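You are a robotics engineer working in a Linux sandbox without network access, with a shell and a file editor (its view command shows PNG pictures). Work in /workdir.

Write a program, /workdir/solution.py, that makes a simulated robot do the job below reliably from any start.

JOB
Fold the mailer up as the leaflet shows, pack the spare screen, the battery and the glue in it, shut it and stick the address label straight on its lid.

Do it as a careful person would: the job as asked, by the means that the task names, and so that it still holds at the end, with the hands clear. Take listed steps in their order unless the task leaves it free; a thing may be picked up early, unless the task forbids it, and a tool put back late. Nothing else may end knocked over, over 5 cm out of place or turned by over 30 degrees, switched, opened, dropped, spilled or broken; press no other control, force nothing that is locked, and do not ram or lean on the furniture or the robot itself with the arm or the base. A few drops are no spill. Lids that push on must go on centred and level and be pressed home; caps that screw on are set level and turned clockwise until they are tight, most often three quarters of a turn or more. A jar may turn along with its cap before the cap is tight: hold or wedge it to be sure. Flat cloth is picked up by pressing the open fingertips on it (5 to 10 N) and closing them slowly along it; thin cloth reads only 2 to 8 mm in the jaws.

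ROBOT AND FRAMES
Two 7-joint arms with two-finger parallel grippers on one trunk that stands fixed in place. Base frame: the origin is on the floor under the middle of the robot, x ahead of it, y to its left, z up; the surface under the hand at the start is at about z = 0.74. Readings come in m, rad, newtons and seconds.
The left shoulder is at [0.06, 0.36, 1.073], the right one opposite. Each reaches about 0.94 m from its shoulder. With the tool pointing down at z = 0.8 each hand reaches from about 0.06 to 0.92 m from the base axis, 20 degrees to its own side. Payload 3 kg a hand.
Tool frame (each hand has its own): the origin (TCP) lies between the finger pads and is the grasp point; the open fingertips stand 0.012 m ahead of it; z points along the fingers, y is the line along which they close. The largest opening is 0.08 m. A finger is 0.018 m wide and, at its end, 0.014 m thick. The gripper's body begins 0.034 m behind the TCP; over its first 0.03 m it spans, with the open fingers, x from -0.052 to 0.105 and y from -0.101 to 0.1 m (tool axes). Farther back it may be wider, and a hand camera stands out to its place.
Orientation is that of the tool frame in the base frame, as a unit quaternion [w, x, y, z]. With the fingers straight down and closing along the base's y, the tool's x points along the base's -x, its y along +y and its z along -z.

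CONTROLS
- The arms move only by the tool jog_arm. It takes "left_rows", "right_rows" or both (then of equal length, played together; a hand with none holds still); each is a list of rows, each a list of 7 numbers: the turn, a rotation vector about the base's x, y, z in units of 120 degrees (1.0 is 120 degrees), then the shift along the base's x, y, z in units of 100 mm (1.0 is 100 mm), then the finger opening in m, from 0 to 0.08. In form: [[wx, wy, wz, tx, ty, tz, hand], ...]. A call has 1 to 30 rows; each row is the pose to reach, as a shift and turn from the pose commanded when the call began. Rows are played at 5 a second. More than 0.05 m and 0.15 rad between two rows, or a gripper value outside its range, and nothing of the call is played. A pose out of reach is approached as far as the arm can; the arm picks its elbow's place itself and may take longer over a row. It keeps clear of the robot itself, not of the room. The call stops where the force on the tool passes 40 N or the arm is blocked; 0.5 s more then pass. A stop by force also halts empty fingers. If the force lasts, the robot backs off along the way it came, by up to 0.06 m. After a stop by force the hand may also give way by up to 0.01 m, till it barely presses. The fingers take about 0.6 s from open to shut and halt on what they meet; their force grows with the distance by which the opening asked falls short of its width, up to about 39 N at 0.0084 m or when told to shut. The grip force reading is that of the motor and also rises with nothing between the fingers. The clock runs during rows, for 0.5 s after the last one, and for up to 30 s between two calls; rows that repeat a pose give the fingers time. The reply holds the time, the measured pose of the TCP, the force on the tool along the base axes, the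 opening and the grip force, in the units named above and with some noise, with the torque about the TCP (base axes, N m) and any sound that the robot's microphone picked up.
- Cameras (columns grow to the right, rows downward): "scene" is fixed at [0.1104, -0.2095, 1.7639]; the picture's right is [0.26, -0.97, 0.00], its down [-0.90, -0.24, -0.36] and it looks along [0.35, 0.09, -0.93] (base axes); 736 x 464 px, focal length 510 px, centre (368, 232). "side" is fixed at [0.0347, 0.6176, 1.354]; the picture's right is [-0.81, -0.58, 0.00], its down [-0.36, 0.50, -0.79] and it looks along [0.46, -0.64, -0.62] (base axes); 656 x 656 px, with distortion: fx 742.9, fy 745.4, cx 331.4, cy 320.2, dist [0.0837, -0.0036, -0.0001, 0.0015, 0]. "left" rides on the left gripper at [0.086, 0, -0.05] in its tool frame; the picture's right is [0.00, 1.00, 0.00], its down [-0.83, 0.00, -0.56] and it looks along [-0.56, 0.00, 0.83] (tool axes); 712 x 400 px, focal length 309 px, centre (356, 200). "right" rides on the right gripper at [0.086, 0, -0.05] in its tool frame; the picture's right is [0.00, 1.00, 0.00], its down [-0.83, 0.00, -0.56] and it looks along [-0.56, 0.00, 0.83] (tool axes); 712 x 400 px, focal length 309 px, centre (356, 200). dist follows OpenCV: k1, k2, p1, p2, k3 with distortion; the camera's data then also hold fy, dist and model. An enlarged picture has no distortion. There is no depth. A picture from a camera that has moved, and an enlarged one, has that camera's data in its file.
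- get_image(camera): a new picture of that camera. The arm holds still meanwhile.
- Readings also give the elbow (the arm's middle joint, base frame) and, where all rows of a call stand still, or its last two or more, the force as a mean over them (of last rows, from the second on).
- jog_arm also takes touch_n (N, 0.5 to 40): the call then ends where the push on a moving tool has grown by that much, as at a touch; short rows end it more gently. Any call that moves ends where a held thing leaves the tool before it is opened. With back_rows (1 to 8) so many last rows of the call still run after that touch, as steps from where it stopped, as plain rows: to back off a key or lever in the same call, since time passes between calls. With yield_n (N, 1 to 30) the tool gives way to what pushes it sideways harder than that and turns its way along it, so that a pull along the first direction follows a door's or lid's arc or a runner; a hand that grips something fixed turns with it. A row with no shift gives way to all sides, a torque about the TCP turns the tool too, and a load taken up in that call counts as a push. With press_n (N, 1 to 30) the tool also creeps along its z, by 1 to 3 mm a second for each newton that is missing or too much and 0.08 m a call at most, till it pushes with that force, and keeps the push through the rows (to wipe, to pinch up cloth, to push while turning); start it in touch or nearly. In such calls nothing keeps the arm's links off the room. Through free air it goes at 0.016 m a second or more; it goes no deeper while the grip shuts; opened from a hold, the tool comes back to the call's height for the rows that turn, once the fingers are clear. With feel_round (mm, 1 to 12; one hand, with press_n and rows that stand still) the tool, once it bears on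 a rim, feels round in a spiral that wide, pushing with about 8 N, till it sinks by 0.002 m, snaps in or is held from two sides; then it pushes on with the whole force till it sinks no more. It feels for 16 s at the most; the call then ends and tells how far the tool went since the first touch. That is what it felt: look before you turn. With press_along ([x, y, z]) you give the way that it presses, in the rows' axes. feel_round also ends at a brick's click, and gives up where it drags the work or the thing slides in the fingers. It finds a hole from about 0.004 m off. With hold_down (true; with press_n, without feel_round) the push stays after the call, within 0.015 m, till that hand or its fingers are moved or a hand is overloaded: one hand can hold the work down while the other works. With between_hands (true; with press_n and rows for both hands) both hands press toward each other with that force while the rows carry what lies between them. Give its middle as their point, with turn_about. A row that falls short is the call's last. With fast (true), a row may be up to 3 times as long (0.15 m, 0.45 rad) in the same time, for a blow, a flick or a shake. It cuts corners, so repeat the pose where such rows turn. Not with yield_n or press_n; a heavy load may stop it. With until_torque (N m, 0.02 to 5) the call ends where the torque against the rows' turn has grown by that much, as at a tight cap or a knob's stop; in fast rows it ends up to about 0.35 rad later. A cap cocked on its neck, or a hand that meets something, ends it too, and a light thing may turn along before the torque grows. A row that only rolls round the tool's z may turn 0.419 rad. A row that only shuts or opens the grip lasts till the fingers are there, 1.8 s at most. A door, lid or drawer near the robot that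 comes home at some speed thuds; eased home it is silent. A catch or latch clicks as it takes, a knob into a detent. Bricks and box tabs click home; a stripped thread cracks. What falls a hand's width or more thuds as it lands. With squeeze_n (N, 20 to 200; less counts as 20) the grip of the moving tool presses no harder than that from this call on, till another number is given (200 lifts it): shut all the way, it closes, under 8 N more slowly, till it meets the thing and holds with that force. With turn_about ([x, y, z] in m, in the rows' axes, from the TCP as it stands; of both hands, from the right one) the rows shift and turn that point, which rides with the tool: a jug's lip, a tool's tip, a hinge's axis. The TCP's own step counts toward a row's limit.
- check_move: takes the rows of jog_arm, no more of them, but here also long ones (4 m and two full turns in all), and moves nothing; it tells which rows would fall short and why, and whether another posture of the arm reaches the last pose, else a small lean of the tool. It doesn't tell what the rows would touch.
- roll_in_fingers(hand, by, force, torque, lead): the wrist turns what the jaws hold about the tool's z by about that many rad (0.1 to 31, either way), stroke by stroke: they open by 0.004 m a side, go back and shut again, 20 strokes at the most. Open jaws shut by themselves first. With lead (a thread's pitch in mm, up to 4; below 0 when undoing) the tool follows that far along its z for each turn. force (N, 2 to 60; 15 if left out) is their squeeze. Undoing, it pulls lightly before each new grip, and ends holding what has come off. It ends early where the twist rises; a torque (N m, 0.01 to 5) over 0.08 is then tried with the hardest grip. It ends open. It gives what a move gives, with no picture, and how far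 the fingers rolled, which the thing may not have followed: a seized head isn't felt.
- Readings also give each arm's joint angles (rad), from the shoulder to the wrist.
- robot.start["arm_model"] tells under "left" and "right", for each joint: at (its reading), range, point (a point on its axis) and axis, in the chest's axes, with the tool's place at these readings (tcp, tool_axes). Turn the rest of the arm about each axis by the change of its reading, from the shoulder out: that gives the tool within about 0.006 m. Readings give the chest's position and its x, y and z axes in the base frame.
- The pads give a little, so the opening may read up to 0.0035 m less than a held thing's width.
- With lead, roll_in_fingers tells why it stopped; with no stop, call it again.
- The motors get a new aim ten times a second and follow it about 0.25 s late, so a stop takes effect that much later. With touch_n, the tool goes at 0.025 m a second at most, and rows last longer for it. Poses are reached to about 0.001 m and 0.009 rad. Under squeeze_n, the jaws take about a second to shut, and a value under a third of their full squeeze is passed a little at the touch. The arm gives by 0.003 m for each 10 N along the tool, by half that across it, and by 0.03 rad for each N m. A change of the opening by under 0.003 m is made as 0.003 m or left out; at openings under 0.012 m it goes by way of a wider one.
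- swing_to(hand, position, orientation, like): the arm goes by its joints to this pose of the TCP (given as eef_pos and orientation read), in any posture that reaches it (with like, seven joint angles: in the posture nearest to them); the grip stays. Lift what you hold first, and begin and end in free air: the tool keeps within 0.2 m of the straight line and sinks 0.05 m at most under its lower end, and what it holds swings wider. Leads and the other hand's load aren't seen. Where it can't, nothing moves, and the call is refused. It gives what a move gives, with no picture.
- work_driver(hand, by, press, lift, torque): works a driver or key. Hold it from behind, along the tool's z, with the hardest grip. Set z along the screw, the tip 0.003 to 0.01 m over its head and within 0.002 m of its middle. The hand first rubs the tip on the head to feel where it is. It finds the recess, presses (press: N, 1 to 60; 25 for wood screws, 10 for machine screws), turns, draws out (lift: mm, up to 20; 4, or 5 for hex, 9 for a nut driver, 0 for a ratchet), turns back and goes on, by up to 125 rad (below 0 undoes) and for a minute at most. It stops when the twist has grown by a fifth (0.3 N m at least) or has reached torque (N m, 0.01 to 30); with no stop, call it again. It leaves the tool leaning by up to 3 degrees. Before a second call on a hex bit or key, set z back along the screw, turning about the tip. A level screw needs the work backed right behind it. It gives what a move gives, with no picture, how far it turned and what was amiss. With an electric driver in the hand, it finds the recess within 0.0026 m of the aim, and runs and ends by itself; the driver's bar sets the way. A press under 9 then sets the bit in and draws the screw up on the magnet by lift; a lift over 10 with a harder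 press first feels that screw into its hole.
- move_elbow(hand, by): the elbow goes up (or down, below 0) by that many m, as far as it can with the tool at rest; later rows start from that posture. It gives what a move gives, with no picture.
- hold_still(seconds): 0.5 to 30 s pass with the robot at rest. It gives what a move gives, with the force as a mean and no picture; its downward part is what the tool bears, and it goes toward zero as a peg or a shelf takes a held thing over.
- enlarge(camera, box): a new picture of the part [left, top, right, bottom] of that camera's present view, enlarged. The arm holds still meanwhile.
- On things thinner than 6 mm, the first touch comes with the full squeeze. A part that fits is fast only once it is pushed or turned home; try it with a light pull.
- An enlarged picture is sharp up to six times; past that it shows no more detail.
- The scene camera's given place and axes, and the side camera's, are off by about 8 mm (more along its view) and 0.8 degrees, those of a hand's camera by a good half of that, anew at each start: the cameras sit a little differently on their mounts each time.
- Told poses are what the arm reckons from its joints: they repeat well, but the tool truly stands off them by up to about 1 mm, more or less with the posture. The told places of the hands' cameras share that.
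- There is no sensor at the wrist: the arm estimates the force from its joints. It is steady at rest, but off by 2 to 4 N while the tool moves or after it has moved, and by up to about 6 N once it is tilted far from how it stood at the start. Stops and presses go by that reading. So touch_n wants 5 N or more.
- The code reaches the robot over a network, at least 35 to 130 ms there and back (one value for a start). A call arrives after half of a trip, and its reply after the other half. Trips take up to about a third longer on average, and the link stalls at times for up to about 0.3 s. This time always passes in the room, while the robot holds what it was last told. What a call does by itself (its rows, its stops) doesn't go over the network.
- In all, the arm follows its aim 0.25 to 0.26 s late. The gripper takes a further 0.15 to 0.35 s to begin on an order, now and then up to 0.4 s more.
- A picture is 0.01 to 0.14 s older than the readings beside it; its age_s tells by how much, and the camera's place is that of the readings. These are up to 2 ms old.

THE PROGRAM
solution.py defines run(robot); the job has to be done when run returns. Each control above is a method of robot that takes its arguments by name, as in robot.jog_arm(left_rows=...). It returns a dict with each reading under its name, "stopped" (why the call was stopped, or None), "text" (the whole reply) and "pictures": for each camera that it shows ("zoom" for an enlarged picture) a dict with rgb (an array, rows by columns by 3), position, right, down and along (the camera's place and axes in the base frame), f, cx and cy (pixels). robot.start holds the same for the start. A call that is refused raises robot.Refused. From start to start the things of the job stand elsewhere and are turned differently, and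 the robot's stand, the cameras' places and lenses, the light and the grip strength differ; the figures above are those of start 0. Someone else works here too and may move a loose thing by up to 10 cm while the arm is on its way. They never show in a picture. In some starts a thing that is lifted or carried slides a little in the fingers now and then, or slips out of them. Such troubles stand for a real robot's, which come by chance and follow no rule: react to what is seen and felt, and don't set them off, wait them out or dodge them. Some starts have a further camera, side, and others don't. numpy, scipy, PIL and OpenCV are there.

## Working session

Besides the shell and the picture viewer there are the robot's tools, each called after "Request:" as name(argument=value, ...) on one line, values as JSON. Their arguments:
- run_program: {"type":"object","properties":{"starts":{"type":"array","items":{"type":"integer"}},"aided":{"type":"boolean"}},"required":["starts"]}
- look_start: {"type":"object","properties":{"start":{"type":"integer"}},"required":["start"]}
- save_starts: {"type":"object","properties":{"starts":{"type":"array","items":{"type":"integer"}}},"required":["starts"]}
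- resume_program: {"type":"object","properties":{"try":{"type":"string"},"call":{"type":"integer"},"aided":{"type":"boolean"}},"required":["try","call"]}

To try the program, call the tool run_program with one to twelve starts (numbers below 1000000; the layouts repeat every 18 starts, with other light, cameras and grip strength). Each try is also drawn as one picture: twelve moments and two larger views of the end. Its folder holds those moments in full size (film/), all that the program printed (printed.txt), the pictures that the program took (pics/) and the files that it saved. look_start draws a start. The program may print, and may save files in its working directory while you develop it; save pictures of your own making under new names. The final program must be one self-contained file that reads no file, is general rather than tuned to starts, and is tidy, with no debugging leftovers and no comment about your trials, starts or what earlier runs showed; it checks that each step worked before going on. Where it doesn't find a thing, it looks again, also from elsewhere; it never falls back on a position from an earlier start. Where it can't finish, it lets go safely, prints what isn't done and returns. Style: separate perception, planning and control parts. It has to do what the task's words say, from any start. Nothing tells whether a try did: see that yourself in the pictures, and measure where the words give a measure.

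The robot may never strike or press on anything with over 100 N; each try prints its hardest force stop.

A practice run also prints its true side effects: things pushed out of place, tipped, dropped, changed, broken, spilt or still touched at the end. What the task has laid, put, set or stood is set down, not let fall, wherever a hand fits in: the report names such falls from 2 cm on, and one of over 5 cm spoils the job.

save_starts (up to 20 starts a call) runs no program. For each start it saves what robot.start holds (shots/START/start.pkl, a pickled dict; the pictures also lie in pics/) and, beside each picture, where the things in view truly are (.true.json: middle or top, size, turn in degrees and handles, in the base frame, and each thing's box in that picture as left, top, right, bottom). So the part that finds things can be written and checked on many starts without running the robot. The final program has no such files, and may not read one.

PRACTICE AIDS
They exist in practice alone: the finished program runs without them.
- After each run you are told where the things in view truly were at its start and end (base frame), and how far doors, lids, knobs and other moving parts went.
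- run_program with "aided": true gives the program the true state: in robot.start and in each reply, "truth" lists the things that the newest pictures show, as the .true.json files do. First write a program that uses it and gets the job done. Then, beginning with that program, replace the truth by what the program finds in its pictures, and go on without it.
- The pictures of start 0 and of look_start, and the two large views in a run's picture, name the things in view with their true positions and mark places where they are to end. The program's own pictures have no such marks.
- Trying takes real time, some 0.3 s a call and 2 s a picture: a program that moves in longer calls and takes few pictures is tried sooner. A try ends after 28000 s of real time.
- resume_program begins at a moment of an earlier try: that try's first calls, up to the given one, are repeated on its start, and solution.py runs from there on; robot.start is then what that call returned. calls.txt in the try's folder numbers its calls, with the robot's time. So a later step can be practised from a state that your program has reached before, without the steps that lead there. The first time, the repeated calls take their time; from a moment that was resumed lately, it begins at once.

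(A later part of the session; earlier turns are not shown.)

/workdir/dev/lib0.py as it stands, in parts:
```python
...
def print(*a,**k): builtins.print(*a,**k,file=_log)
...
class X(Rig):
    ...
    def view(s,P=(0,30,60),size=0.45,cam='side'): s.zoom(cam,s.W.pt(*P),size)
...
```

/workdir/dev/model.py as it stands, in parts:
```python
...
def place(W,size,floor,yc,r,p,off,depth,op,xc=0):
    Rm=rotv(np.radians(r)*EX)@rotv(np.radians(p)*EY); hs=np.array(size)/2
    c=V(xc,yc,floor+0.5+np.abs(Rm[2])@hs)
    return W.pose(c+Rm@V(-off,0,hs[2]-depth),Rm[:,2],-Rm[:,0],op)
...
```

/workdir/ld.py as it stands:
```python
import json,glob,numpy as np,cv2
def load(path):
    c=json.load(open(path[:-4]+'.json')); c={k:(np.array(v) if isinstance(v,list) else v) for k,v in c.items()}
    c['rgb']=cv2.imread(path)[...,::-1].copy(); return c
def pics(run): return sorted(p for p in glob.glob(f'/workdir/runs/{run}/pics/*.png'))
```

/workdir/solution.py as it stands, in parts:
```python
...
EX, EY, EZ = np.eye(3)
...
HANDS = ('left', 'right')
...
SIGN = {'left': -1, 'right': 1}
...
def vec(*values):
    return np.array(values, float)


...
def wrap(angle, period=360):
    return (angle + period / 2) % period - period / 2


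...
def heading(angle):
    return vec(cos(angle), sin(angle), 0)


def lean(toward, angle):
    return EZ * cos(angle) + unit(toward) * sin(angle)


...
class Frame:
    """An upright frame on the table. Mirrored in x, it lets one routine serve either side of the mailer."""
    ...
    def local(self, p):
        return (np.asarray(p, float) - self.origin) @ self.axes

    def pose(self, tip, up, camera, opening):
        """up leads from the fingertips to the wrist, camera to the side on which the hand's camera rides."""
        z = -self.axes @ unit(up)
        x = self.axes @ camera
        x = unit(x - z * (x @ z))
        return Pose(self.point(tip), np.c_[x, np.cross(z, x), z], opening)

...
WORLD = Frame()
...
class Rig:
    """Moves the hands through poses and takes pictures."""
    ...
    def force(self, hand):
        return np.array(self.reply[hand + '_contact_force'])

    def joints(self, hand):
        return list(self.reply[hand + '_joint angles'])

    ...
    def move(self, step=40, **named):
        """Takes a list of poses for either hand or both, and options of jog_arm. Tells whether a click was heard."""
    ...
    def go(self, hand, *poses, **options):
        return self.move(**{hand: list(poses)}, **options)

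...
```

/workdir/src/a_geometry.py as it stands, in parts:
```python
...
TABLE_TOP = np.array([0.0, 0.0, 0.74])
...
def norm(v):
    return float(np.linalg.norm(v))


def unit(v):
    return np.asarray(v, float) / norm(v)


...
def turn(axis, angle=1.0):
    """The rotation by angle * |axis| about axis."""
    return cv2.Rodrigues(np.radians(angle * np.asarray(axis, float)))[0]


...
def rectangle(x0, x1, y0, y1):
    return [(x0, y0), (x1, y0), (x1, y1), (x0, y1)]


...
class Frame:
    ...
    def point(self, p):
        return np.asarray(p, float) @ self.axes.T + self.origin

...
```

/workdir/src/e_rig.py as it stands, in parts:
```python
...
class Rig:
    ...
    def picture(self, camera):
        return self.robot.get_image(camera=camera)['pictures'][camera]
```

View /workdir/pics/m.png

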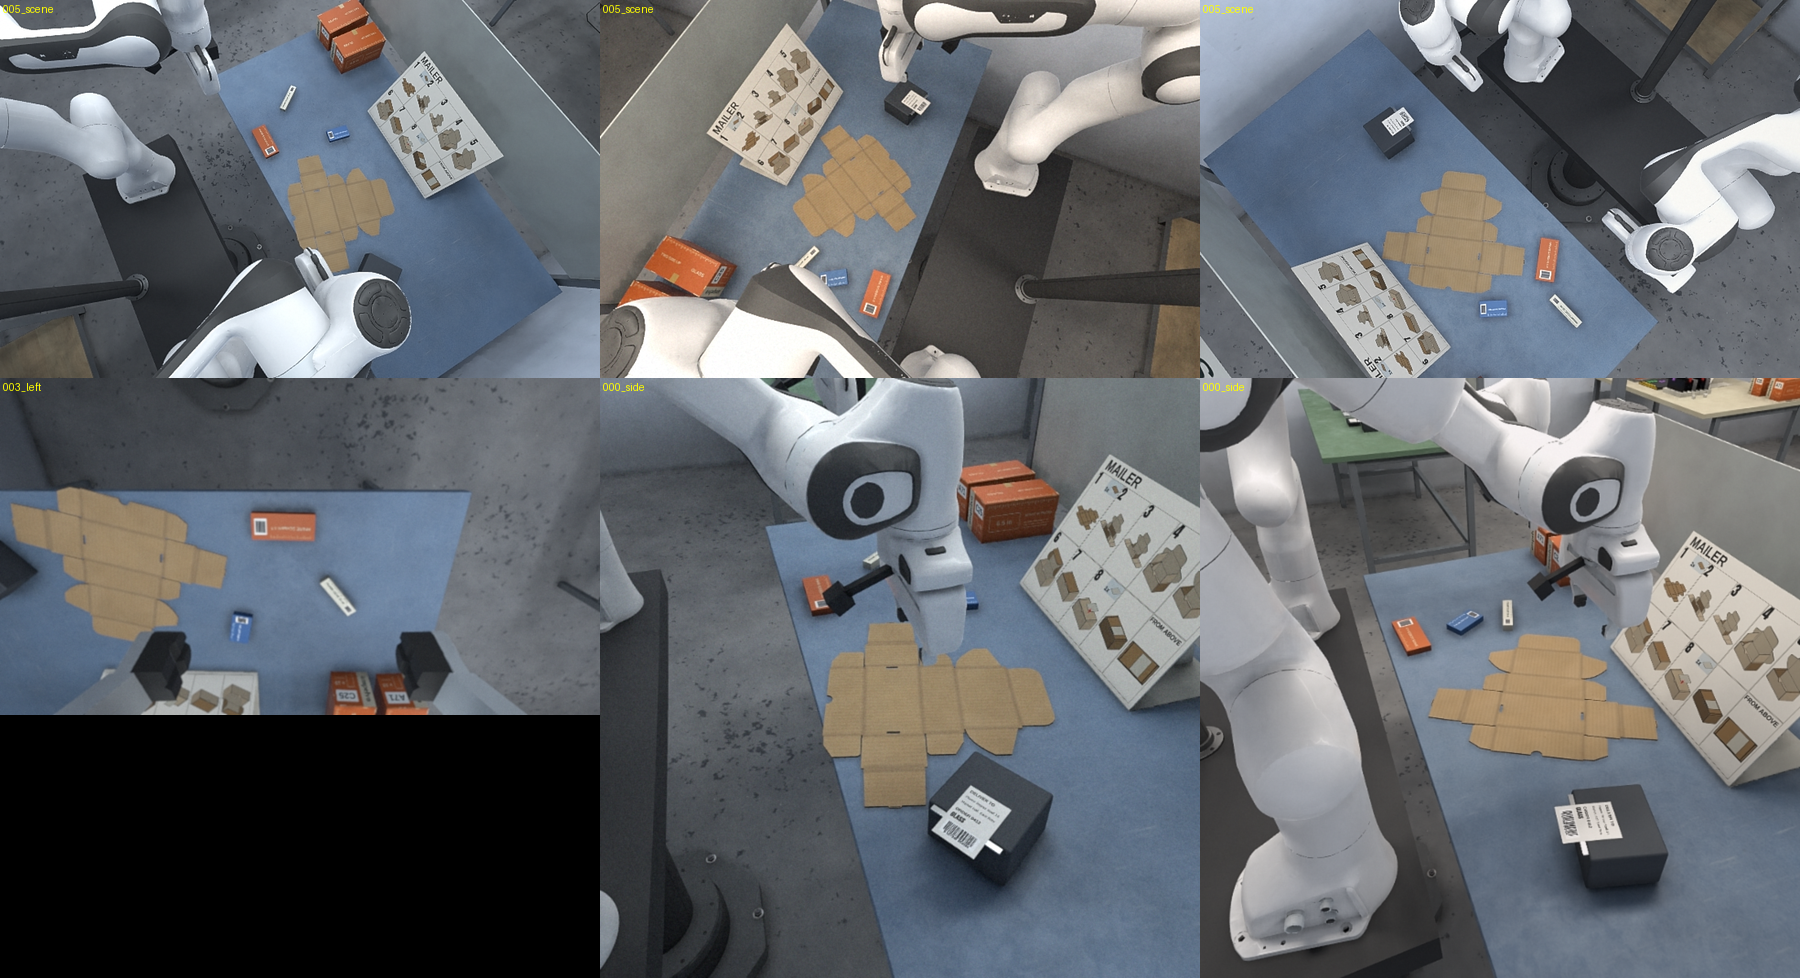

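```bash
cd /workdir; cat > exp/dbg0.py <<'EOF'
import builtins
np.set_printoptions(precision=1, suppress=True, linewidth=200)
_log=open('log.txt','w',buffering=1)
def log(*a): builtins.print(*a,file=_log)
def truth(r): return {t['name']:t for t in r.get('truth',[])}
def tframe(t): return Frame(t['centre'][0]*1000,t['centre'][1]*1000,t['yaw'])
EOF
cat > exp/slide.py <<'EOF'
def run(robot):
    g=Rig(robot); W=tframe(truth(robot.start)['mailer'])
    g.move(**{h:[g.aim[h]._replace(tip=g.aim[h].tip*vec(1,1,0)+vec(0,0,400)),WORLD.pose((380,-SIGN[h]*300,450),lean(EX,10),-EX,80)] for h in HANDS})
    g.go('left',WORLD.pose((420,480,300),EZ,-EX,80))
    def P(F,z,cam): return F.pose((0,10,z),EZ,cam,80)
    def tell(tag,F):
        r=robot.get_image(camera='right'); t=truth(r).get('mailer')
        log(tag,g.force('right'),np.round(g.joints('right'),2).tolist(),t and (F.local(np.array(t['centre'])*1000-[0,0,740]),wrap(t['yaw']-F.yaw)))
    for z,dyaw in ((1,86),(-1,-86),(-3,86)):
        cam=heading(180-W.yaw-dyaw/2)
        g.go('right',P(W,100,cam),P(W,12,cam)); g.go('right',P(W,z,cam),step=3); tell('pressed',W)
        A=Frame(450,40,W.yaw); g.go('right',P(A,z,cam),step=15); tell('shifted',A)
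        B=Frame(450,40,W.yaw+dyaw); g.go('right',*[P(Frame(450,40,a),z,cam) for a in np.linspace(A.yaw,B.yaw,20)],step=15); tell('turned',B)
        g.go('right',P(B,15,cam),P(B,150,cam)); tell('lifted',B)
        W=tframe(truth(robot.get_image(camera='right'))['mailer'])
EOF
cat > mk.sh <<'EOF'
#!/bin/bash
cd /workdir; cat src/*.py "$@" > solution.py; python3 -m py_compile solution.py
EOF
cat > last.sh <<'EOF'
#!/bin/bash
N=$(ls -d /workdir/runs/* | tail -1 | sed 's/_start.*//')
for R in ${N}_start*; do echo $R; cat $R/log.txt 2>/dev/null; tail -${1:-8} $R/printed.txt; tail -1 $R/calls.txt | cut -c1-80; done
EOF
./mk.sh exp/dbg0.py exp/slide.py
```

```text
(no output)
```

Request:
run_program(starts=[14], aided=true)

```text
start 14: the program crashed; ended at 34 s after 27 calls; force stops 1, the hardest at 40 N; side effects: none; picture: runs/096_start14/film.png
truly, at the start (base frame, m): mailer middle [0.449, 0.106, 0.741], turned -86.0 degrees; spare screen middle [0.583, 0.398, 0.748], turned -55.0 degrees; mailer inside top [0.453, 0.106, 0.743], turned -86.0 degrees; battery middle [0.48, 0.523, 0.748], turned -6.0 degrees; glue middle [0.7, 0.265, 0.749], turned -145.0 degrees; address label middle [0.588, -0.326, 0.815], turned -82.0 degrees; mailer left inner wall middle [0.435, 0.297, 0.741], turned to -0.0 degrees (shut 90.0, open 0.0); label feeder middle [0.628, -0.32, 0.777], turned -82.0 degrees; mailer right lid wing middle [0.616, 0.017, 0.741], turned to 0.0 degrees (shut 90.0, open 0.0); mailer left wall top middle [0.437, 0.262, 0.741], turned to -0.0 degrees (shut 90.0, open 0.0); mailer right back ear middle [0.536, 0.005, 0.741], turned to 0.0 degrees (shut 90.0, open 0.0); mailer left outer wall middle [0.44, 0.226, 0.741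], turned to -0.0 degrees (shut 90.0, open 0.0); mailer right inner wall middle [0.463, -0.086, 0.741], turned to -0.0 degrees (shut 90.0, open 0.0); mailer left back ear middle [0.521, 0.217, 0.741], turned to 0.0 degrees (shut 90.0, open 0.0); mailer right wall top middle [0.46, -0.051, 0.741], turned to -0.0 degrees (shut 90.0, open 0.0); mailer right outer wall middle [0.457, -0.015, 0.741], turned to -0.0 degrees (shut 90.0, open 0.0)
truly, at the end (base frame, m): mailer middle [0.446, 0.064, 0.741], turned -88.0 degrees; spare screen middle [0.583, 0.398, 0.748], turned -55.0 degrees; mailer inside top [0.45, 0.064, 0.743], turned -88.0 degrees; battery middle [0.48, 0.523, 0.748], turned -6.0 degrees; glue middle [0.7, 0.265, 0.749], turned -145.0 degrees; address label middle [0.588, -0.326, 0.815], turned -82.0 degrees; mailer back wall middle [0.528, 0.067, 0.741], turned to -0.0 degrees (shut 90.0, open 0.0); mailer front wall middle [0.365, 0.061, 0.742], turned to 0.1 degrees (shut 90.0, open 0.0); mailer right outer wall middle [0.451, -0.057, 0.742], turned to 0.0 degrees (shut 90.0, open 0.0); mailer right back ear middle [0.53, -0.039, 0.742], turned to 0.1 degrees (shut 90.0, open 0.0); mailer left outer wall middle [0.441, 0.185, 0.742], turned to 0.2 degrees (shut 90.0, open 0.0); mailer left back ear middle [0.522, 0.173, 0.742], turned to 0.3 degrees (shut 90.0, open 0.0); mailer right front ear middle [0.37, -0.046, 0.742], turned to 0.1 degrees (shut 90.0, open 0.0); mailer left front ear middle [0.362, 0.167, 0.742], turned to 0.3 degrees (shut 90.0, open 0.0); mailer right wall top middle [0.452, -0.093, 0.742], turned to -0.0 degrees (shut 90.0, open 0.0); mailer lid middle [0.607, 0.07, 0.741], turned to 0.0 degrees (shut 90.0, open 0.0)
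truly, parts that move: mailer left inner wall turns from 90 (shut) to 0 (open) degrees: -0 at the start, -0 to -0 on the way, -0 at the end; mailer right lid wing turns from 90 (shut) to 0 (open) degrees: 0 at the start, 0 to 0.1 on the way, 0.1 at the end; mailer left wall top turns from 90 (shut) to 0 (open) degrees: -0 at the start, -0 to -0 on the way, 0 at the end; mailer right back ear turns from 90 (shut) to 0 (open) degrees: 0 at the start, 0 to 0.1 on the way, 0.1 at the end; mailer left outer wall turns from 90 (shut) to 0 (open) degrees: -0 at the start, -0 to 0.2 on the way, 0.2 at the end; mailer right inner wall turns from 90 (shut) to 0 (open) degrees: -0 at the start, -0 to -0 on the way, 0 at the end; mailer left back ear turns from 90 (shut) to 0 (open) degrees: 0 at the start, 0 to 0.3 on the way, 0.3 at the end; mailer right wall top turns from 90 (shut) to 0 (open) degrees: -0 at the start, -0 to -0 on the way, -0 at the end
Traceback (most recent call last):
  File "solution.py", line 218, in run
    A=Frame(450,40,W.yaw); g.go('right',P(A,z,cam),step=15); tell('shifted',A)
                           ~~~~^^^^^^^^^^^^^^^^^^^^^^^^^^^^
  File "solution.py", line 194, in go
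    return self.move(**{hand: list(poses)}, **options)
           ~~~~~~~~~^^^^^^^^^^^^^^^^^^^^^^^^^^^^^^^^^^
  File "solution.py", line 178, in move
    raise Trouble('a move was stopped: ' + stopped)
<run_path>.Trouble: a move was stopped: stopped in row 3 (right hand): the force on the tool passed its limit at 40 N (the readings are from after the stop); the commanded pose is now the measured one
```

```bash
cd /workdir; ./last.sh
```

```text
/workdir/runs/096_start14
pressed [-1.  -1.8  4.9] [0.61, 0.74, 0.25, 1.92, -0.33, 0.53, 1.83] (array([0., 0., 1.]), 0.0)
shifted [-2.2  1.3  7. ] [0.52, 0.64, 0.23, 2.1, -0.33, 0.43, 1.76] (array([-43.8,   4.1,   1. ]), 1.0)
turned [1.1 0.6 7.3] [0.27, 0.71, 0.5, 2.08, -0.68, 0.52, 0.52] (array([-13.,  45.,   1.]), -77.0)
lifted [-1.2 -1.   2.3] [0.06, 0.4, 0.76, 2.15, -0.41, 0.74, 0.34] (array([-13.,  45.,   1.]), -77.0)
pressed [-3.4 -1.7  9.2] [0.33, 0.76, 0.5, 1.98, -0.67, 0.56, 0.55] (array([0., 0., 1.]), 0.0)
shifted [-2.6  2.6  9.1] [0.24, 0.72, 0.51, 2.07, -0.7, 0.52, 0.51] (array([-31.,  -1.,   1.]), 1.0)
turned [-1.1  0.7 10.5] [0.51, 0.62, 0.24, 2.15, -0.35, 0.41, 1.77] (array([ -2.4, -31.7,   1. ]), 75.0)
lifted [ 0.7 -0.1  0.3] [0.41, 0.28, 0.37, 2.2, -0.16, 0.68, 1.64] (array([ -2.4, -31.7,   2. ]), 75.0)
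pressed [-4.6 -5.3 13.2] [0.55, 0.68, 0.26, 2.04, -0.36, 0.47, 1.83] (array([0., 0., 1.]), 0.0)
    A=Frame(450,40,W.yaw); g.go('right',P(A,z,cam),step=15); tell('shifted',A)
                           ~~~~^^^^^^^^^^^^^^^^^^^^^^^^^^^^
  File "solution.py", line 194, in go
    return self.move(**{hand: list(poses)}, **options)
           ~~~~~~~~~^^^^^^^^^^^^^^^^^^^^^^^^^^^^^^^^^^
  File "solution.py", line 178, in move
    raise Trouble('a move was stopped: ' + stopped)
<run_path>.Trouble: a move was stopped: stopped in row 3 (right hand): the force on the tool passed its limit at 40 N (the readings are from after the stop); the commanded pose is now the measured one
27 34.3 s jog_arm
```

```bash
cd /workdir; cat > col.py <<'EOF'
from ld import *
import collections
S=collections.defaultdict(set)
def truths(k):
    T={}
    for f in glob.glob(f'/workdir/shots/{k}/pics/*.true.json'):
        d=json.load(open(f)); d=d if isinstance(d,list) else d.get('things',d)
        for t in d: T[t['name']]=t
    return T
if __name__=='__main__':
  for k in range(18):
    for n,t in truths(k).items():
        if n in('mailer','glue','battery','spare screen','address label','label feeder','mailer lid','mailer tuck flap'): S[n].add((tuple(t['size']),t['centre'][2]))
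  print(dict(S))
  for k in range(9):
    T=truths(k)
    for nm in ('003_left','004_right','005_scene'):
        c=load(f'runs/095_start{k}/pics/{nm}.png'); im=cv2.GaussianBlur(c['rgb'].astype('f4'),(0,0),0.8)+4; L=np.log(im); u=L[...,0]-L[...,2]; v=L[...,1]-(L[...,0]+L[...,2])/2
        def at(P):
            d=np.array(P)-c['position']; z=d@c['along']; x=(c['cx']+c['f']*(d@c['right'])/z).astype(int); y=(c['cy']+c['f']*(d@c['down'])/z).astype(int); ok=(x>=0)&(y>=0)&(x<u.shape[1])&(y<u.shape[0]); return y[ok],x[ok]
        G=np.random.rand(3000,3)*[0.3,1.0,0]+[0.43,-0.5,0.74]; i=at(G); ut=u[i]; h,e=np.histogram(ut,np.arange(-1.2,0.05,0.04)); u0=e[np.convolve(h,[1,2,3,2,1],'same').argmax()]+0.02; m=np.abs(ut-u0)<0.2; u0=np.median(ut[m]); v0=np.median(v[i][m]); l0=np.median(L[...,1][i][m])
        s=f'{k} {nm[4]} table u{u0:.2f}±{ut[m].std():.2f} v{v0:.2f} G{np.exp(l0):.0f}'
        for n in ('mailer','spare screen','battery','glue','address label'):
            if n not in T: continue
            t=T[n]; a=np.radians(t['yaw']); r={'mailer':0.04,'glue':0.008}.get(n,0.02); i=at(np.array(t['centre'])+(np.random.rand(300,3)-0.5)*[2*r,2*r,0]+[0,0,0.008*(n in('spare screen','battery','glue'))])
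            if len(i[0])>100: s+=f' |{n[:4]} {np.median(u[i])-u0:.2f} {np.median(v[i])-v0:.2f} {np.median(L[...,1][i])-l0:.1f}'
        print(s)
EOF
python3 col.py
```

```text
Traceback (most recent call last):
  File "/workdir/col.py", line 13, in <module>
    if n in('mailer','glue','battery','spare screen','address label','label feeder','mailer lid','mailer tuck flap'): S[n].add((tuple(t['size']),t['centre'][2]))
                                                                                                                                      ~^^^^^^^^
KeyError: 'size'
```

```bash
cd /workdir; sed -i "s/tuple(t\['size'\])/tuple(t.get('size',()))/" col.py; python3 col.py
```

```text
{'mailer': {((0.176, 0.098, 0.003), 0.741)}, 'spare screen': {((0.132, 0.058, 0.016), 0.748)}, 'battery': {((0.085, 0.048, 0.016), 0.748)}, 'glue': {((0.115, 0.024, 0.018), 0.749)}, 'address label': {((0.06, 0.085, 0.0), 0.815)}, 'mailer lid': {((), 0.741)}, 'label feeder': {((0.12, 0.118, 0.075), 0.777)}, 'mailer tuck flap': {((), 0.741)}}
0 l table u-0.15±0.03 v-0.04 G122 |mail 0.73 0.07 0.1 |spar 1.36 -0.05 -0.2 |batt -0.36 -0.01 -0.1 |glue 0.35 0.04 0.6
0 r table u-0.30±0.04 v-0.02 G128 |mail 0.71 0.06 0.1 |spar 1.29 -0.07 -0.1 |glue 0.35 0.03 0.5 |addr 0.30 0.01 0.5
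0 s table u-0.33±0.04 v-0.02 G99 |mail 0.29 0.01 0.0 |spar 1.13 -0.07 -0.1 |batt -0.38 -0.01 -0.1 |glue 0.19 0.02 -0.3 |addr 0.30 0.01 0.5
1 l table u-0.40±0.04 v-0.01 G115 |mail 0.73 0.06 0.1 |spar 1.35 -0.07 -0.2 |batt -0.31 -0.01 -0.0 |glue 0.37 0.04 0.4
1 r table u-0.36±0.04 v-0.01 G104 |mail 0.72 0.06 0.1 |spar 1.19 -0.08 -0.1 |batt -0.25 -0.01 0.0 |glue 0.36 0.03 0.5 |addr 0.30 0.01 0.5
1 s table u-0.36±0.03 v-0.01 G109 |mail 0.73 0.06 0.1 |spar 1.11 -0.07 -0.1 |batt -0.23 -0.01 -0.0 |glue 0.19 0.02 0.1 |addr 0.30 0.01 0.6
2 l table u-0.36±0.04 v-0.01 G128 |mail 0.73 0.06 0.1 |spar 1.12 -0.09 -0.1 |batt -0.28 -0.01 -0.1 |glue 0.37 0.03 0.5
2 r table u-0.36±0.06 v-0.01 G115 |mail 0.73 0.06 0.1 |spar 1.16 -0.09 -0.1 |batt -0.35 -0.01 -0.0 |glue 0.36 0.03 0.5 |addr 0.31 0.01 0.6
2 s table u-0.38±0.04 v-0.00 G131 |mail 0.72 0.06 0.1 |spar 1.15 -0.08 -0.1 |batt -0.04 -0.00 -0.1 |glue 0.01 0.00 0.0 |addr 0.29 0.01 -0.3
3 l table u-0.44±0.04 v0.01 G124 |mail 0.72 0.06 0.1 |spar 1.21 -0.08 -0.1 |batt -0.36 -0.01 -0.0 |glue 0.38 0.03 0.5
3 r table u-0.30±0.05 v-0.02 G136 |mail 0.70 0.06 0.1 |spar 1.22 -0.08 -0.1 |batt -0.34 -0.01 -0.0 |glue 0.34 0.03 0.5 |addr 0.30 0.01 0.5
3 s table u-0.34±0.04 v-0.01 G131 |mail 0.71 0.06 0.1 |spar 1.15 -0.08 -0.0 |batt -0.18 -0.01 0.0 |glue 0.11 0.00 -0.1 |addr 0.31 0.01 0.5
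4 l table u-0.29±0.04 v-0.02 G117 |mail 0.73 0.07 0.2 |spar 1.08 -0.08 -0.0 |batt -0.20 -0.02 -0.0 |glue 0.37 0.03 0.5
4 r table u-0.28±0.05 v-0.02 G128 |mail 0.71 0.06 0.2 |spar 1.35 -0.07 -0.2 |batt -0.38 -0.00 -0.1 |glue 0.35 0.03 0.5 |addr 0.31 0.01 0.6
4 s table u-0.27±0.05 v-0.02 G117 |mail 0.72 0.07 0.2 |spar 1.14 -0.08 -0.1 |batt -0.02 -0.01 -0.1 |glue 0.35 0.03 0.6 |addr 0.31 0.01 0.6
5 l table u-0.23±0.05 v-0.01 G113 |mail 0.74 0.06 0.1 |spar 1.24 -0.08 -0.1 |batt -0.27 -0.01 -0.0 |glue 0.37 0.04 0.5
5 r table u-0.39±0.05 v-0.01 G107 |mail 0.74 0.06 0.1 |spar 1.20 -0.07 -0.1 |batt -0.37 -0.01 -0.1 |glue 0.35 0.03 0.1 |addr 0.31 0.01 0.6
5 s table u-0.38±0.04 v-0.00 G119 |mail 0.73 0.06 0.1 |spar 1.17 -0.09 -0.1 |batt -0.30 -0.01 -0.1 |glue 0.09 0.01 -0.1 |addr 0.28 0.01 -0.2
6 l table u-0.16±0.04 v-0.02 G158 |mail 0.68 0.06 0.1 |spar 1.18 -0.03 -0.1 |batt -0.27 -0.01 -0.0 |glue 0.20 0.04 0.4
6 r table u-0.29±0.04 v-0.01 G152 |mail 0.68 0.05 0.1 |spar 1.24 -0.05 -0.1 |batt -0.22 -0.00 -0.0 |glue 0.31 0.03 0.5 |addr 0.27 0.01 0.5
6 s table u-0.31±0.05 v-0.01 G125 |mail 0.71 0.07 0.1 |spar 1.11 -0.07 -0.0 |batt -0.32 -0.02 -0.0 |glue 0.34 0.03 0.5 |addr 0.29 0.01 0.5
7 l table u-0.38±0.04 v-0.03 G136 |mail 0.71 0.05 0.1 |spar 1.24 -0.07 -0.2 |batt -0.35 -0.01 -0.0 |glue 0.36 0.03 0.5
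7 r table u-0.32±0.06 v-0.03 G151 |mail 0.66 0.06 0.0 |spar 1.02 -0.08 -0.0 |batt -0.23 -0.01 0.0 |glue 0.32 0.03 0.4 |addr 0.28 0.02 0.5
7 s table u-0.38±0.04 v-0.03 G158 |mail 0.68 0.05 0.1 |spar 1.16 -0.08 -0.1 |batt -0.35 0.00 -0.1 |glue 0.36 0.03 0.4 |addr 0.36 0.03 0.4
8 l table u-0.26±0.04 v0.01 G152 |mail 0.69 0.06 0.1 |spar 1.18 -0.07 -0.0 |batt -0.28 -0.01 0.0 |glue 0.30 0.01 0.5
8 r table u-0.30±0.04 v0.02 G129 |mail 0.70 0.06 0.2 |spar 1.29 -0.06 -0.1 |batt -0.30 -0.00 0.0 |glue 0.33 0.03 0.5 |addr 0.28 0.00 0.5
8 s table u-0.17±0.08 v0.00 G128 |mail 0.69 0.06 0.1 |spar 0.99 -0.07 0.0 |batt -0.27 -0.01 0.1 |glue 0.30 0.02 0.6 |addr 0.17 0.00 -0.2
```

```bash
cd /workdir; cat > src/b_model.py <<'EOF'


# ======================================================================================================
# Models of the things
# ======================================================================================================

class Part:
    """An upright prism. A panel of the mailer also hangs from a parent, by a crease through a point along an axis."""

    def __init__(self, corners, height, parent=None, crease=None, axis=None):
        self.corners, self.height = np.array(corners, float), height
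        self.parent, self.crease, self.axis = parent, crease, axis
        points, tangents = [], []
        for a, b in zip(self.corners, np.roll(self.corners, -1, axis=0)):
            count = int(norm(b - a) / 6) + 1
            points += [a + (b - a) * (k + 0.5) / count for k in range(count)]
            tangents += [unit(b - a)] * count
        self.edge, self.tangent = np.pad(points, ((0, 0), (0, 1))), np.pad(tangents, ((0, 0), (0, 1)))
        self.solid = np.array([(x, y, z) for z in (0, height) for x, y in self.corners])


CARD = 3.0


def blank_panels():
    def panel(corners, parent, crease, axis, flip=(1, 1)):
        return Part(np.array(corners) * flip, CARD, parent, vec(*crease, CARD / 2), vec(*axis, 0))

    panels = {
        'floor': Part(rectangle(-88, 88, -49, 49), CARD),
        'front': panel(rectangle(-86.5, 86.5, -113, -49), 'floor', (0, -49), (-1, 0)),
        'back': panel(rectangle(-86.5, 86.5, 49, 114), 'floor', (0, 49), (1, 0)),
        'lid': panel(rectangle(-78.5, 78.5, 114, 208.5), 'back', (0, 114), (1, 0)),
        'tuck': panel([(-73, 208.5), (73, 208.5), (73, 248), (67, 261), (52, 267.5), (-52, 267.5), (-67, 261),
                       (-73, 248)], 'lid', (0, 208.5), (1, 0))}
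    ear = [(85, 52.6), (126, 52.6), (130, 57), (130, 97), (106, 112), (85, 113)]
    lining = [(160.1, -47), (222.5, -43), (222.5, -9.5), (225.5, -9.5), (225.5, 9.5), (222.5, 9.5), (222.5, 43),
              (160.1, 47)]
    wing = [(77, 118), (90, 120), (105, 129), (120, 142), (134, 158), (134, 184), (77, 204)]
    for side, s in SIGN.items():
        for name, corners, parent, x, flip_y in (
                ('wall', rectangle(88.4, 153.1, -50.5, 50.5), 'floor', 88.4, 1),
                ('rim', rectangle(153.1, 160.1, -47.5, 47.5), side + ' wall', 153.1, 1),
                ('lining', lining, side + ' rim', 160.1, 1),
                ('front ear', ear, 'front', 85, -1),
                ('back ear', ear, 'back', 85, 1),
                ('wing', wing, 'lid', 77, 1)):
            panels[f'{side} {name}'] = panel(corners, parent, (x * s, 0), (0, -s), (s, flip_y))
    return panels


class Thing(dict):
    """Where a thing lies: its x, y and yaw, and the angles of its creases under the names of the panels."""

    def __init__(self, parts, state):
        super().__init__({name: 0.0 for name, part in parts.items() if part.parent}, **state)
        self.parts = parts

    def but(self, changes):
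        return Thing(self.parts, {**self, **changes})

    @property
    def frame(self):
        return Frame(self['x'], self['y'], self['yaw'])

    def placed(self):
        """The axes and the origin of every part, in the world."""
        places = {}
        for name, part in self.parts.items():
            if part.parent is None:
                places[name] = turn(EZ, self['yaw']), vec(self['x'], self['y'], 0)
            else:
                axes, origin = places[part.parent]
                folded = axes @ turn(part.axis, self[name])
                places[name] = folded, origin + (axes - folded) @ part.crease
        return places

    def spot(self, name, *point):
        axes, origin = self.placed()[name]
        return axes @ vec(*point) + origin

    def outline(self):
        return np.vstack([self.parts[name].edge @ axes.T + origin for name, (axes, origin) in self.placed().items()])


def block(length, width, height, y=0.0):
    return {'body': Part(rectangle(-length / 2, length / 2, y - width / 2, y + width / 2), height)}


PANELS = blank_panels()
BLANK = Thing(PANELS, dict(x=0.0, y=0.0, yaw=0.0))
ITEM_SIZES = {'spare screen': (132, 58, 16), 'battery': (85, 48, 16), 'glue': (115, 24, 18)}
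ITEM_COLOURS = {'spare screen': 'orange', 'battery': 'blue', 'glue': 'white'}
LABEL_SIZE = (60, 85)
FEEDER_HEIGHT = 75
FEEDER = block(120, 118, FEEDER_HEIGHT, y=40)
EOF
cat > src/c_perception.py <<'EOF'


# ======================================================================================================
# Perception
# ======================================================================================================

def chroma(rgb):
    """How red against blue, how green against both and how bright each pixel is, in logarithms."""
    red, green, blue = np.log(cv2.GaussianBlur(rgb.astype(np.float32), (0, 0), 0.8) + 4).transpose(2, 0, 1)
    return np.dstack([red - blue, green - (red + blue) / 2, green])


def sample(image, pixels):
    flat = pixels.reshape(-1, pixels.shape[-2], 2).astype(np.float32)
    return cv2.remap(image.astype(np.float32), flat, None, cv2.INTER_LINEAR).reshape(pixels.shape[:-1])


class Camera:
    """What is learnt of a camera: how it is turned and shifted on its mount, and how it shows the table."""

    def __init__(self):
        self.mount = np.zeros(6)
        self.table_colour = None


class View:
    """A picture, with its pixels sorted by colour. Colours are judged against that of the table."""

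    def __init__(self, picture, camera):
        self.camera, self.rgb = camera, picture['rgb']
        self.position = (np.array(picture['position']) - TABLE_TOP) * 1000
        self.axes = np.c_[picture['right'], picture['down'], picture['along']]
        self.focal, self.centre = picture['f'], vec(picture['cx'], picture['cy']) - 0.5
        colour = chroma(self.rgb)
        if camera.table_colour is None:
            camera.table_colour = self.commonest_colour(colour)
        red, green, bright = (colour - camera.table_colour).transpose(2, 0, 1)
        self.masks = {'table': (abs(red) < 0.15) & (abs(green) < 0.05) & (bright > -0.9),
                      'card': (red > 0.5) & (red < 1.05) & (green > 0.015) & (bright > -1.2),
                      'orange': (red > 0.8) & (green < 0.015),
                      'blue': red < -0.19,
                      'white': (abs(red - 0.3) < 0.17) & (bright > 0.2),
                      'dark': (red > -0.1) & (red < 0.45) & (bright < -0.35)}
        self.warmth = self.rgb[..., 0] - np.exp(camera.table_colour[0]) * self.rgb[..., 2]

    def commonest_colour(self, colour):
        grid = np.array(list(itertools.product(np.arange(400, 750, 8), np.arange(-550, 550, 8), [0])))
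        pixels = np.round(self.project(grid)).astype(int)
        pixels = pixels[self.within(pixels)]
        seen = colour[pixels[:, 1], pixels[:, 0]]
        counts, bins = np.histogram(seen[:, 0], np.arange(-1.2, 0.1, 0.04))
        peak = bins[np.convolve(counts, [1, 2, 3, 2, 1], 'same').argmax()] + 0.02
        return np.median(seen[abs(seen[:, 0] - peak) < 0.15], axis=0)

    def project(self, points):
        mount = self.camera.mount
        local = ((points - self.position) @ self.axes - mount[3:]) @ turn(mount[:3])
        return self.centre + self.focal * local[..., :2] / np.maximum(local[..., 2:], 10)

    def within(self, pixels, margin=0):
        return ((pixels >= margin) & (pixels <= vec(*self.rgb.shape[1::-1]) - 1 - margin)).all(axis=-1)

    def silhouette(self, thing, places=None, scale=1.0):
        canvas = np.zeros([int(n * scale) for n in self.rgb.shape[:2]], np.uint8)
        for name, (axes, origin) in (places or thing.placed()).items():
            pixels = (self.project(thing.parts[name].solid @ axes.T + origin) + 0.5) * scale - 0.5
            cv2.fillConvexPoly(canvas, cv2.convexHull(np.round(pixels * 8).astype(np.int32)), 1, shift=3)
        return canvas


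class TopView:
    """The views laid over one another, as seen from straight above on a level plane."""
    CELL = 3.0
    CORNER = vec(100, -850)
    SHAPE = (320, 570)

    def __init__(self, views, height=0.0):
        self.points = np.dstack([*(np.indices(self.SHAPE) * self.CELL + self.CORNER[:, None, None]),
                                 np.full(self.SHAPE, height)])
        self.views = [(view, view.project(self.points)) for view in views]

    def seen(self, colour):
        """1 where any view shows that colour."""
        return np.max([sample(view.masks[colour], pixels) for view, pixels in self.views], axis=0)

    def cells(self, points):
        return (np.asarray(points)[..., :2] - self.CORNER) / self.CELL

    def draw(self, thing, canvas, cells):
        for name, (axes, origin) in thing.placed().items():
            corners = cells(thing.parts[name].solid @ axes.T + origin)[:, ::-1]
            cv2.fillConvexPoly(canvas, cv2.convexHull(np.round(corners * 8).astype(np.int32)), 1, shift=3)
        return canvas

    def match(self, parts, inside, around, yaws, allowed=None):
        """The place at which a shape covers the most of `inside` and has the most of `around` round it."""
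        reach = max(norm(corner) for part in parts.values() for corner in part.corners)
        half = int(reach / self.CELL) + 7
        best = (-np.inf, None)
        for yaw in yaws:
            shape = self.draw(Thing(parts, dict(x=0, y=0, yaw=yaw)), np.zeros((2 * half + 1,) * 2, np.uint8),
                              lambda points: points[:, :2] / self.CELL + half)
            distance = ndimage.distance_transform_edt(1 - shape)
            ring = (distance > 1.5) & (distance < 5)
            score = sum(cv2.filter2D(image, -1, (kernel / kernel.sum()).astype(np.float32), borderType=0)
                        for image, kernel in ((inside, shape), (around, ring))) / 2
            if allowed is not None:
                score[~allowed] = -np.inf
            cell = np.unravel_index(score.argmax(), score.shape)
            if score[cell] > best[0]:
                best = (score[cell], Thing(parts, dict(zip(('x', 'y', 'yaw'), (*self.points[cell][:2], yaw)))))
        return best


class Edges:
    """Points on the outline of a thing in a view, and where the picture has its edge near each of them."""

    def __init__(self, thing, view, colour, reach):
        self.view = view
        places = thing.placed()
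        names = np.concatenate([[name] * len(part.edge) for name, part in thing.parts.items()] * 2)
        local = np.vstack([part.edge for part in thing.parts.values()] * 2)
        rise = np.concatenate([[part.height] * len(part.edge) for part in thing.parts.values()] * 2)[:, None] * EZ
        tangent = np.vstack([part.tangent * way for way in (1, -1) for part in thing.parts.values()])
        self.names = names
        low, high, ahead = (self.pixels(places, points) for points in (local, local + rise, local + tangent))
        normal = (ahead - low) @ np.array([[0, -1], [1, 0]])
        normal /= np.linalg.norm(normal, axis=1, keepdims=True) + 1e-9
        upper = ((high - low) * normal).sum(axis=1, keepdims=True) > 0
        local, pixels = local + rise * upper, np.where(upper, high, low)
        covered = sample(view.silhouette(thing, places, 2.0), (self.across(pixels, normal, vec(1.3, 2.5, 4)) + 0.25) * 2)
        keep = (covered.max(axis=1) < 0.4) & view.within(pixels, 4)
        self.expected = int(keep.sum())
        offset, found = self.search(pixels[keep], normal[keep], colour, reach) if self.expected else (np.zeros(0), [])
        keep = np.flatnonzero(keep)[found]
        self.names, self.local, self.normal = names[keep], local[keep], normal[keep]
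        self.target = pixels[keep] + normal[keep] * offset[found, None]

    def pixels(self, places, local):
        points = np.zeros_like(local)
        for name, (axes, origin) in places.items():
            mine = self.names == name
            points[mine] = local[mine] @ axes.T + origin
        return self.view.project(points)

    @staticmethod
    def across(pixels, normal, offsets):
        return pixels[:, None] + normal[:, None] * offsets[:, None]

    def search(self, pixels, normal, colour, reach):
        """Finds, along each normal, the step from the thing's colour to the table's."""
        offsets = np.arange(-reach - 3, reach + 3.1, 0.5)
        line = self.across(pixels, normal, offsets)
        inner, outer = (sample(self.view.masks[name], line) for name in (colour, 'table'))
        level = sample(self.view.warmth, line) * (-1 if colour == 'blue' else 1)
        fall = (level[:, 4:-8] - level[:, 8:-4]) * (inner[:, :-12] + inner[:, 3:-9] > 0.9) * (outer[:, 12:] > 0.5)
        best = (fall / (1 + (offsets[6:-6] / reach) ** 2)).argmax(axis=1)
        rows = np.arange(len(best))
        window = level[rows[:, None], best[:, None] + np.arange(13)]
        slope = np.maximum(window[:, :-1] - window[:, 1:], 0) ** 2 + 1e-9
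        offset = offsets[best] + 0.25 + 0.5 * (slope @ np.arange(12)) / slope.sum(axis=1)
        return offset, fall[rows, best] > 4

    def misfit(self, places):
        return ((self.pixels(places, self.local) - self.target) * self.normal).sum(axis=1)


def refine(thing, views, doubt, colour='card', cameras=(), reaches=(10, 6, 3, 3)):
    """Fits the outline of a thing to the views.

    doubt names the unknowns of the thing and tells how far off each may be. The mounts of the given cameras
    are fitted along with them. Returns the thing and the share of its outline that the pictures bear out.
    """
    keys = list(doubt)
    spread = vec(*doubt.values(), *[0.4, 0.4, 0.4, 4, 4, 4] * len(cameras))
    prior = vec(*[thing[key] for key in keys], *[0] * (6 * len(cameras)))
    values = np.concatenate([prior[:len(keys)], *[camera.mount for camera in cameras]])

    def apply(values):
        for camera, mount in zip(cameras, values[len(keys):].reshape(-1, 6)):
            camera.mount = mount.copy()
        return thing.but(dict(zip(keys, values)))

    def misfit(values):
        places = apply(values).placed()
        return np.concatenate([found.misfit(places) for found in edges])

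    for reach in reaches:
        edges = [Edges(apply(values), view, colour, reach) for view in views]
        error = misfit(values)
        slopes = np.array([(misfit(values + step) - error) / 0.01 for step in np.eye(len(values)) * 0.01]).T
        change = np.zeros(len(values))
        for _ in range(6):
            weights = 1 / (1 + ((error + slopes @ change) / (reach / 5)) ** 2) / (reach / 3) ** 2
            change = np.linalg.solve((slopes.T * weights) @ slopes + np.diag(spread ** -2),
                                     (prior - values) / spread ** 2 - (slopes.T * weights) @ error)
        values = values + change
    share = (abs(misfit(values)) < 1.5).sum() / max(1, sum(found.expected for found in edges))
    return apply(values), share


def find_blank(views):
    top = TopView(views, CARD)
    card, table = top.seen('card'), top.seen('table')
    score, blank = top.match(PANELS, card - table, table - card, range(-180, 180, 4))
    return blank if score > 0.6 else None
EOF
cat > t1.py <<'EOF'
from ld import *
from col import truths
import time
for f in sorted(glob.glob('src/[abc]*.py')): exec(open(f).read())
np.set_printoptions(precision=1, suppress=True, linewidth=200)
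for k in range(9):
    T=truths(k)['mailer']; cams={h:Camera() for h in HANDS}; t0=time.time()
    V=[View(load(f'runs/095_start{k}/pics/{n}.png'),cams[n[4:]]) for n in ('003_left','004_right')]
    b=find_blank(V); t1=time.time(); e=lambda b: vec(b['x']-T['centre'][0]*1000,b['y']-T['centre'][1]*1000,wrap(b['yaw']-T['yaw']))
    c,s=refine(b,V,dict(x=20,y=20,yaw=5),cameras=list(cams.values()))
    print(k,e(b),e(c),round(s,2),cams['left'].mount,cams['right'].mount,round(t1-t0,1),round(time.time()-t1,1))
EOF
python3 t1.py
```

```text
0 [-1.  0. -1.] [ 0.4 -2.2 -0.4] 0.9 [ 0.3 -0.2 -0.   1.5 -3.7  2.9] [-0.2 -0.   0.2 -1.4  2.1  0.6] 1.8 0.1
1 [-3.  2. -2.] [-1.   2.5 -0.7] 0.91 [-0.3 -0.3 -0.1  0.2 -0.3  6.1] [ 0.1  0.3 -0.2 -0.2  0.1 -5.9] 1.9 0.1
2 [-1. -7.  2.] [ 1.7 -0.8  0.2] 0.92 [ 0.4  0.2 -0.2  3.   0.1  0.9] [-0.2 -0.   0.2 -3.2  1.4 -4.4] 2.0 0.1
3 [ 3.  2. -2.] [ 1.7  1.3 -0.4] 0.92 [ 0.  -0.3  0.3  4.1 -1.6 -3.8] [-0.4  0.1 -0.1 -4.1  0.1  7.2] 2.0 0.1
4 [-7.  3.  1.] [-1.2  0.7  0.3] 0.94 [-0.4 -0.5  0.   1.4  0.9 -7.4] [-0.4  0.2  0.1 -1.3  2.2 -0. ] 2.1 0.1
5 [6. 6. 0.] [ 4.7 -2.8 -0.1] 0.94 [ 0.  -0.3 -0.1  1.9 -0.2 -2.6] [ 0.1 -0.4 -0.1 -1.6 -0.9  5.2] 1.9 0.1
6 [-2.  7. -2.] [ 2.4  0.3 -0.7] 0.98 [-0.4 -0.7 -0.1  0.7 -0.6 -3.4] [-0.4  0.1  0.1 -0.5  3.7 -3.9] 1.9 0.1
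7 [-4.  7. -2.] [-2.  -2.   0.1] 0.99 [-0.1 -0.3 -0.   3.2 -2.8  0.4] [-0.3 -0.4 -0.  -2.8  1.6  2.1] 1.8 0.1
8 [-7. -4.  1.] [-4.4 -2.7  0.5] 0.98 [-0.3 -0.  -0.2  2.3  1.6  2.2] [-0.1  0.1 -0.1 -2.3  0.  -5.9] 1.8 0.1
```

```bash
cd /workdir; python3 - <<'EOF'
import re
p='src/b_model.py'; s=open(p).read()
s=s.replace("vec(self['x'], self['y'], 0)\n            else","vec(self['x'], self['y'], self.get('z', 0))\n            else")
s=s.replace('''"""Where a thing lies: its x, y and yaw, and the angles of its creases under the names of the panels."""''','''"""Where a thing lies: its x, y, yaw and perhaps z, and the angles of its creases under the panels' names."""''')
s=s.replace("LABEL_SIZE = (60, 85)\n","LABEL = block(60, 85, 0)\n")
open(p,'w').write(s)
p='src/c_perception.py'; s=open(p).read()
s=s.replace('''        self.warmth = self.rgb[..., 0] - np.exp(camera.table_colour[0]) * self.rgb[..., 2]
''','''        self.warmth = self.rgb[..., 0] - np.exp(camera.table_colour[0]) * self.rgb[..., 2]
        self.evidence = cv2.resize(self.masks['card'].astype(np.float32) - self.masks['table'], None, fx=0.5, fy=0.5,
                                   interpolation=cv2.INTER_AREA)

    def contrast(self, colour):
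        """A level that falls at the edge of a thing of that colour, and what lies inside and outside that edge."""
        masks = self.masks
        if colour == 'paper':
            return self.rgb[..., 2], masks['white'], ~masks['white']
        inside = masks['card'] if colour == 'card' else ~masks['table'] & ~masks['card']
        return self.warmth * (-1 if colour == 'blue' else 1), inside, masks['table']
''')
s=s.replace('''        inner, outer = (sample(self.view.masks[name], line) for name in (colour, 'table'))
        level = sample(self.view.warmth, line) * (-1 if colour == 'blue' else 1)
''','''        level, inner, outer = (sample(image, line) for image in self.view.contrast(colour))
''')
s=s.replace('''"""Finds, along each normal, the step from the thing's colour to the table's."""''','''"""Finds, along each normal, the step from the thing's colour to that of its ground."""''')
s=s.replace("if self.expected else (np.zeros(0), [])","if self.expected else ([], [])").replace("normal[keep] * offset[found, None]","normal[keep] * np.array(offset)[found, None]")
s+='''

def track(mailer, views, ranges):
    """Finds the mailer again. ranges gives the span of every crease that may have changed much."""
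    def merit(guess):
        places = guess.placed()
        return (sum((view.silhouette(guess, places, 0.5) * view.evidence).sum() for view in views)
                - 0.2 * sum(abs(guess[name] - mailer[name]) for name in ranges))

    best = mailer
    for steps in ((32, 16, 8, 4), (8, 4)):
        for step in steps:
            while True:
                near = max([best] + [best.but({key: best[key] + way * step * scale}) for way in (1, -1)
                                     for key, scale in (('x', 1), ('y', 1), ('yaw', 0.4))], key=merit)
                if near is best:
                    break
                best = near
        for name, (low, high) in ranges.items():
            best = max([best] + [best.but({name: angle}) for angle in np.arange(low, high + 1, 5.0)], key=merit)
    doubt = {name: 4 if name in ranges else 1.5 for name, part in PANELS.items()
             if part.parent and (name in ranges or abs(best[name]) > 3)}
    return refine(best, views, dict(doubt, x=10, y=10, yaw=3), reaches=(8, 5, 3, 3))


def find_item(name, views, near=None):
    """Finds one of the things to be packed, anywhere on the table or within 150 mm of a place."""
    length, width, height = ITEM_SIZES[name]
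    colour, top = ITEM_COLOURS[name], TopView(views, height)
    own, table = top.seen(colour), top.seen('table')
    allowed = None if near is None else np.linalg.norm(top.points[..., :2] - near[:2], axis=2) < 150
    other = np.maximum(top.seen('card'), table * (1 - own / 2))
    score, item = top.match(block(length, width, height), own - other, other - own, range(0, 180, 6), allowed)
    if score < 0.4:
        return None
    return refine(item, views, dict(x=6, y=6, yaw=5), colour, reaches=(6, 4, 3))[0]


def find_label(views):
    """Finds the label on its feeder. Its free end points along the -y of its frame."""
    top = TopView(views, FEEDER_HEIGHT)
    white, dark, table = top.seen('white'), top.seen('dark'), top.seen('table')
    allowed = ndimage.uniform_filter(dark * (1 - table), 50) > 0.2
    score, label = top.match(LABEL, white - table, dark + table / 2 - white, range(0, 180, 6), allowed)
    if score < 0.4:
        return None

    def darkness_behind(guess):
        points = guess.frame.point([(x, y, 0) for x in range(-45, 46, 9) for y in range(52, 90, 6)])
        return sample(dark - table, top.cells(points)[None, :, ::-1]).mean()

    label = max((label.but({'z': FEEDER_HEIGHT, 'yaw': label['yaw'] - half}) for half in (0, 180)), key=darkness_behind)
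    return refine(label, views, dict(x=6, y=6, yaw=5), 'paper', reaches=(6, 4, 3))[0]


class Table:
    """The table top and the fixed things that stand on it."""

    def __init__(self, views, loose, feeder):
        self.top = top = TopView(views)
        covered = np.zeros(top.SHAPE, np.uint8)
        for thing in loose:
            top.draw(thing, covered, top.cells)
        covered = ndimage.distance_transform_edt(1 - covered) * top.CELL < 15
        bare = ndimage.binary_opening(top.seen('table') > 0.5, iterations=2)
        patches, _ = ndimage.label(bare | covered)
        bare &= patches == np.bincount(patches[patches > 0]).argmax()
        board = cv2.fillConvexPoly(np.zeros(top.SHAPE, np.uint8), cv2.convexHull(cv2.findNonZero(bare.astype(np.uint8))), 1)
        self.inward = (ndimage.distance_transform_edt(board) - ndimage.distance_transform_edt(1 - board)) * top.CELL
        blocked = ndimage.binary_opening((np.cumsum(board, axis=0) > 5) & ~bare & ~covered, iterations=4)
        blocked = top.draw(feeder, blocked.astype(np.uint8), top.cells)
        self.free = (ndimage.distance_transform_edt(1 - blocked) - ndimage.distance_transform_edt(blocked)) * top.CELL

    def read(self, chart, points):
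        return ndimage.map_coordinates(chart, np.moveaxis(self.top.cells(points), -1, 0), order=1, mode='nearest')

    def room(self, points):
        """How far the points are from the nearest fixed thing."""
        return self.read(self.free, points)

    def support(self, points):
        """How far inside the table's edge the points lie."""
        return self.read(self.inward, points)
'''
open(p,'w').write(s)
EOF
cat > t1.py <<'EOF'
from ld import *
from col import truths
import time
for f in sorted(glob.glob('src/[abc]*.py')): exec(open(f).read())
np.set_printoptions(precision=0, suppress=True, linewidth=200)
tiles=[]
for k in range(9):
    T=truths(k); cams={h:Camera() for h in HANDS}; t0=time.time()
    V=[View(load(f'runs/095_start{k}/pics/{n}.png'),cams[n[4:]]) for n in ('003_left','004_right')]
    e=lambda b,n,p=360: None if b is None or n not in T else vec(b['x']-T[n]['centre'][0]*1000,b['y']-T[n]['centre'][1]*1000,wrap(b['yaw']-T[n]['yaw'],p))
    b,s=refine(find_blank(V),V,dict(x=20,y=20,yaw=5),cameras=list(cams.values()))
    I={n:find_item(n,V) for n in ITEM_SIZES}; L=find_label(V)
    tb=Table(V,[b,*I.values()],Thing(FEEDER,{**L,'z':0}))
    print(k,e(b,'mailer'),[e(i,n,180) for n,i in I.items()],e(L,'address label'),round(time.time()-t0,1))
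    tiles.append((np.dstack([tb.free<0,tb.inward>0,tb.inward*0])*200).astype('u1')[::-1,::-1])
cv2.imwrite('pics/m.png',cv2.resize(np.vstack([np.hstack(tiles[i:i+3]) for i in range(0,9,3)]),None,fx=.6,fy=.6))
EOF
python3 t1.py
```

```text
0 [ 0. -2. -0.] [array([ 3., -1.,  0.]), array([ 3., -0., -0.]), array([ 2., -2.,  0.])] [ 9. 11. 90.] 4.9
1 [-1.  3. -1.] [array([ 2.,  4., -0.]), array([ 1.,  5., -0.]), array([ 3.,  3., -0.])] [449. 462. 157.] 4.6
2 [ 2. -1.  0.] [array([ 3., -0.,  0.]), array([ 4., -1.,  0.]), array([4., 2., 1.])] [ 1. -1. -0.] 4.5
3 [ 2.  1. -0.] [array([ 0.,  2., -1.]), array([ 2.,  2., -0.]), array([-0.,  2.,  0.])] [312. 547.   5.] 4.5
4 [-1.  1.  0.] [array([-1.,  3., -1.]), array([-1.,  4.,  0.]), array([-0.,  3.,  0.])] [ 0. -1.  0.] 4.6
5 [ 5. -3. -0.] [array([ 4., -2.,  0.]), array([ 4., -2., -0.]), array([ 5., -2., -0.])] [ 354.  419. -136.] 4.7
6 [ 2.  0. -1.] [array([ 4.,  1., -0.]), array([ 6.,  2., -0.]), array([ 5.,  0., -1.])] [-350.  308. -162.] 4.7
7 [-2. -2.  0.] [array([ 0., -1.,  0.]), array([-2., -1.,  0.]), array([ 1.,  0., -1.])] [ 235.  385. -170.] 4.2
8 [-4. -3.  0.] [array([-5.,  0., -0.]), array([-4., -1.,  0.]), array([-3., -1., -0.])] [353. 447. -42.] 4.5
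```

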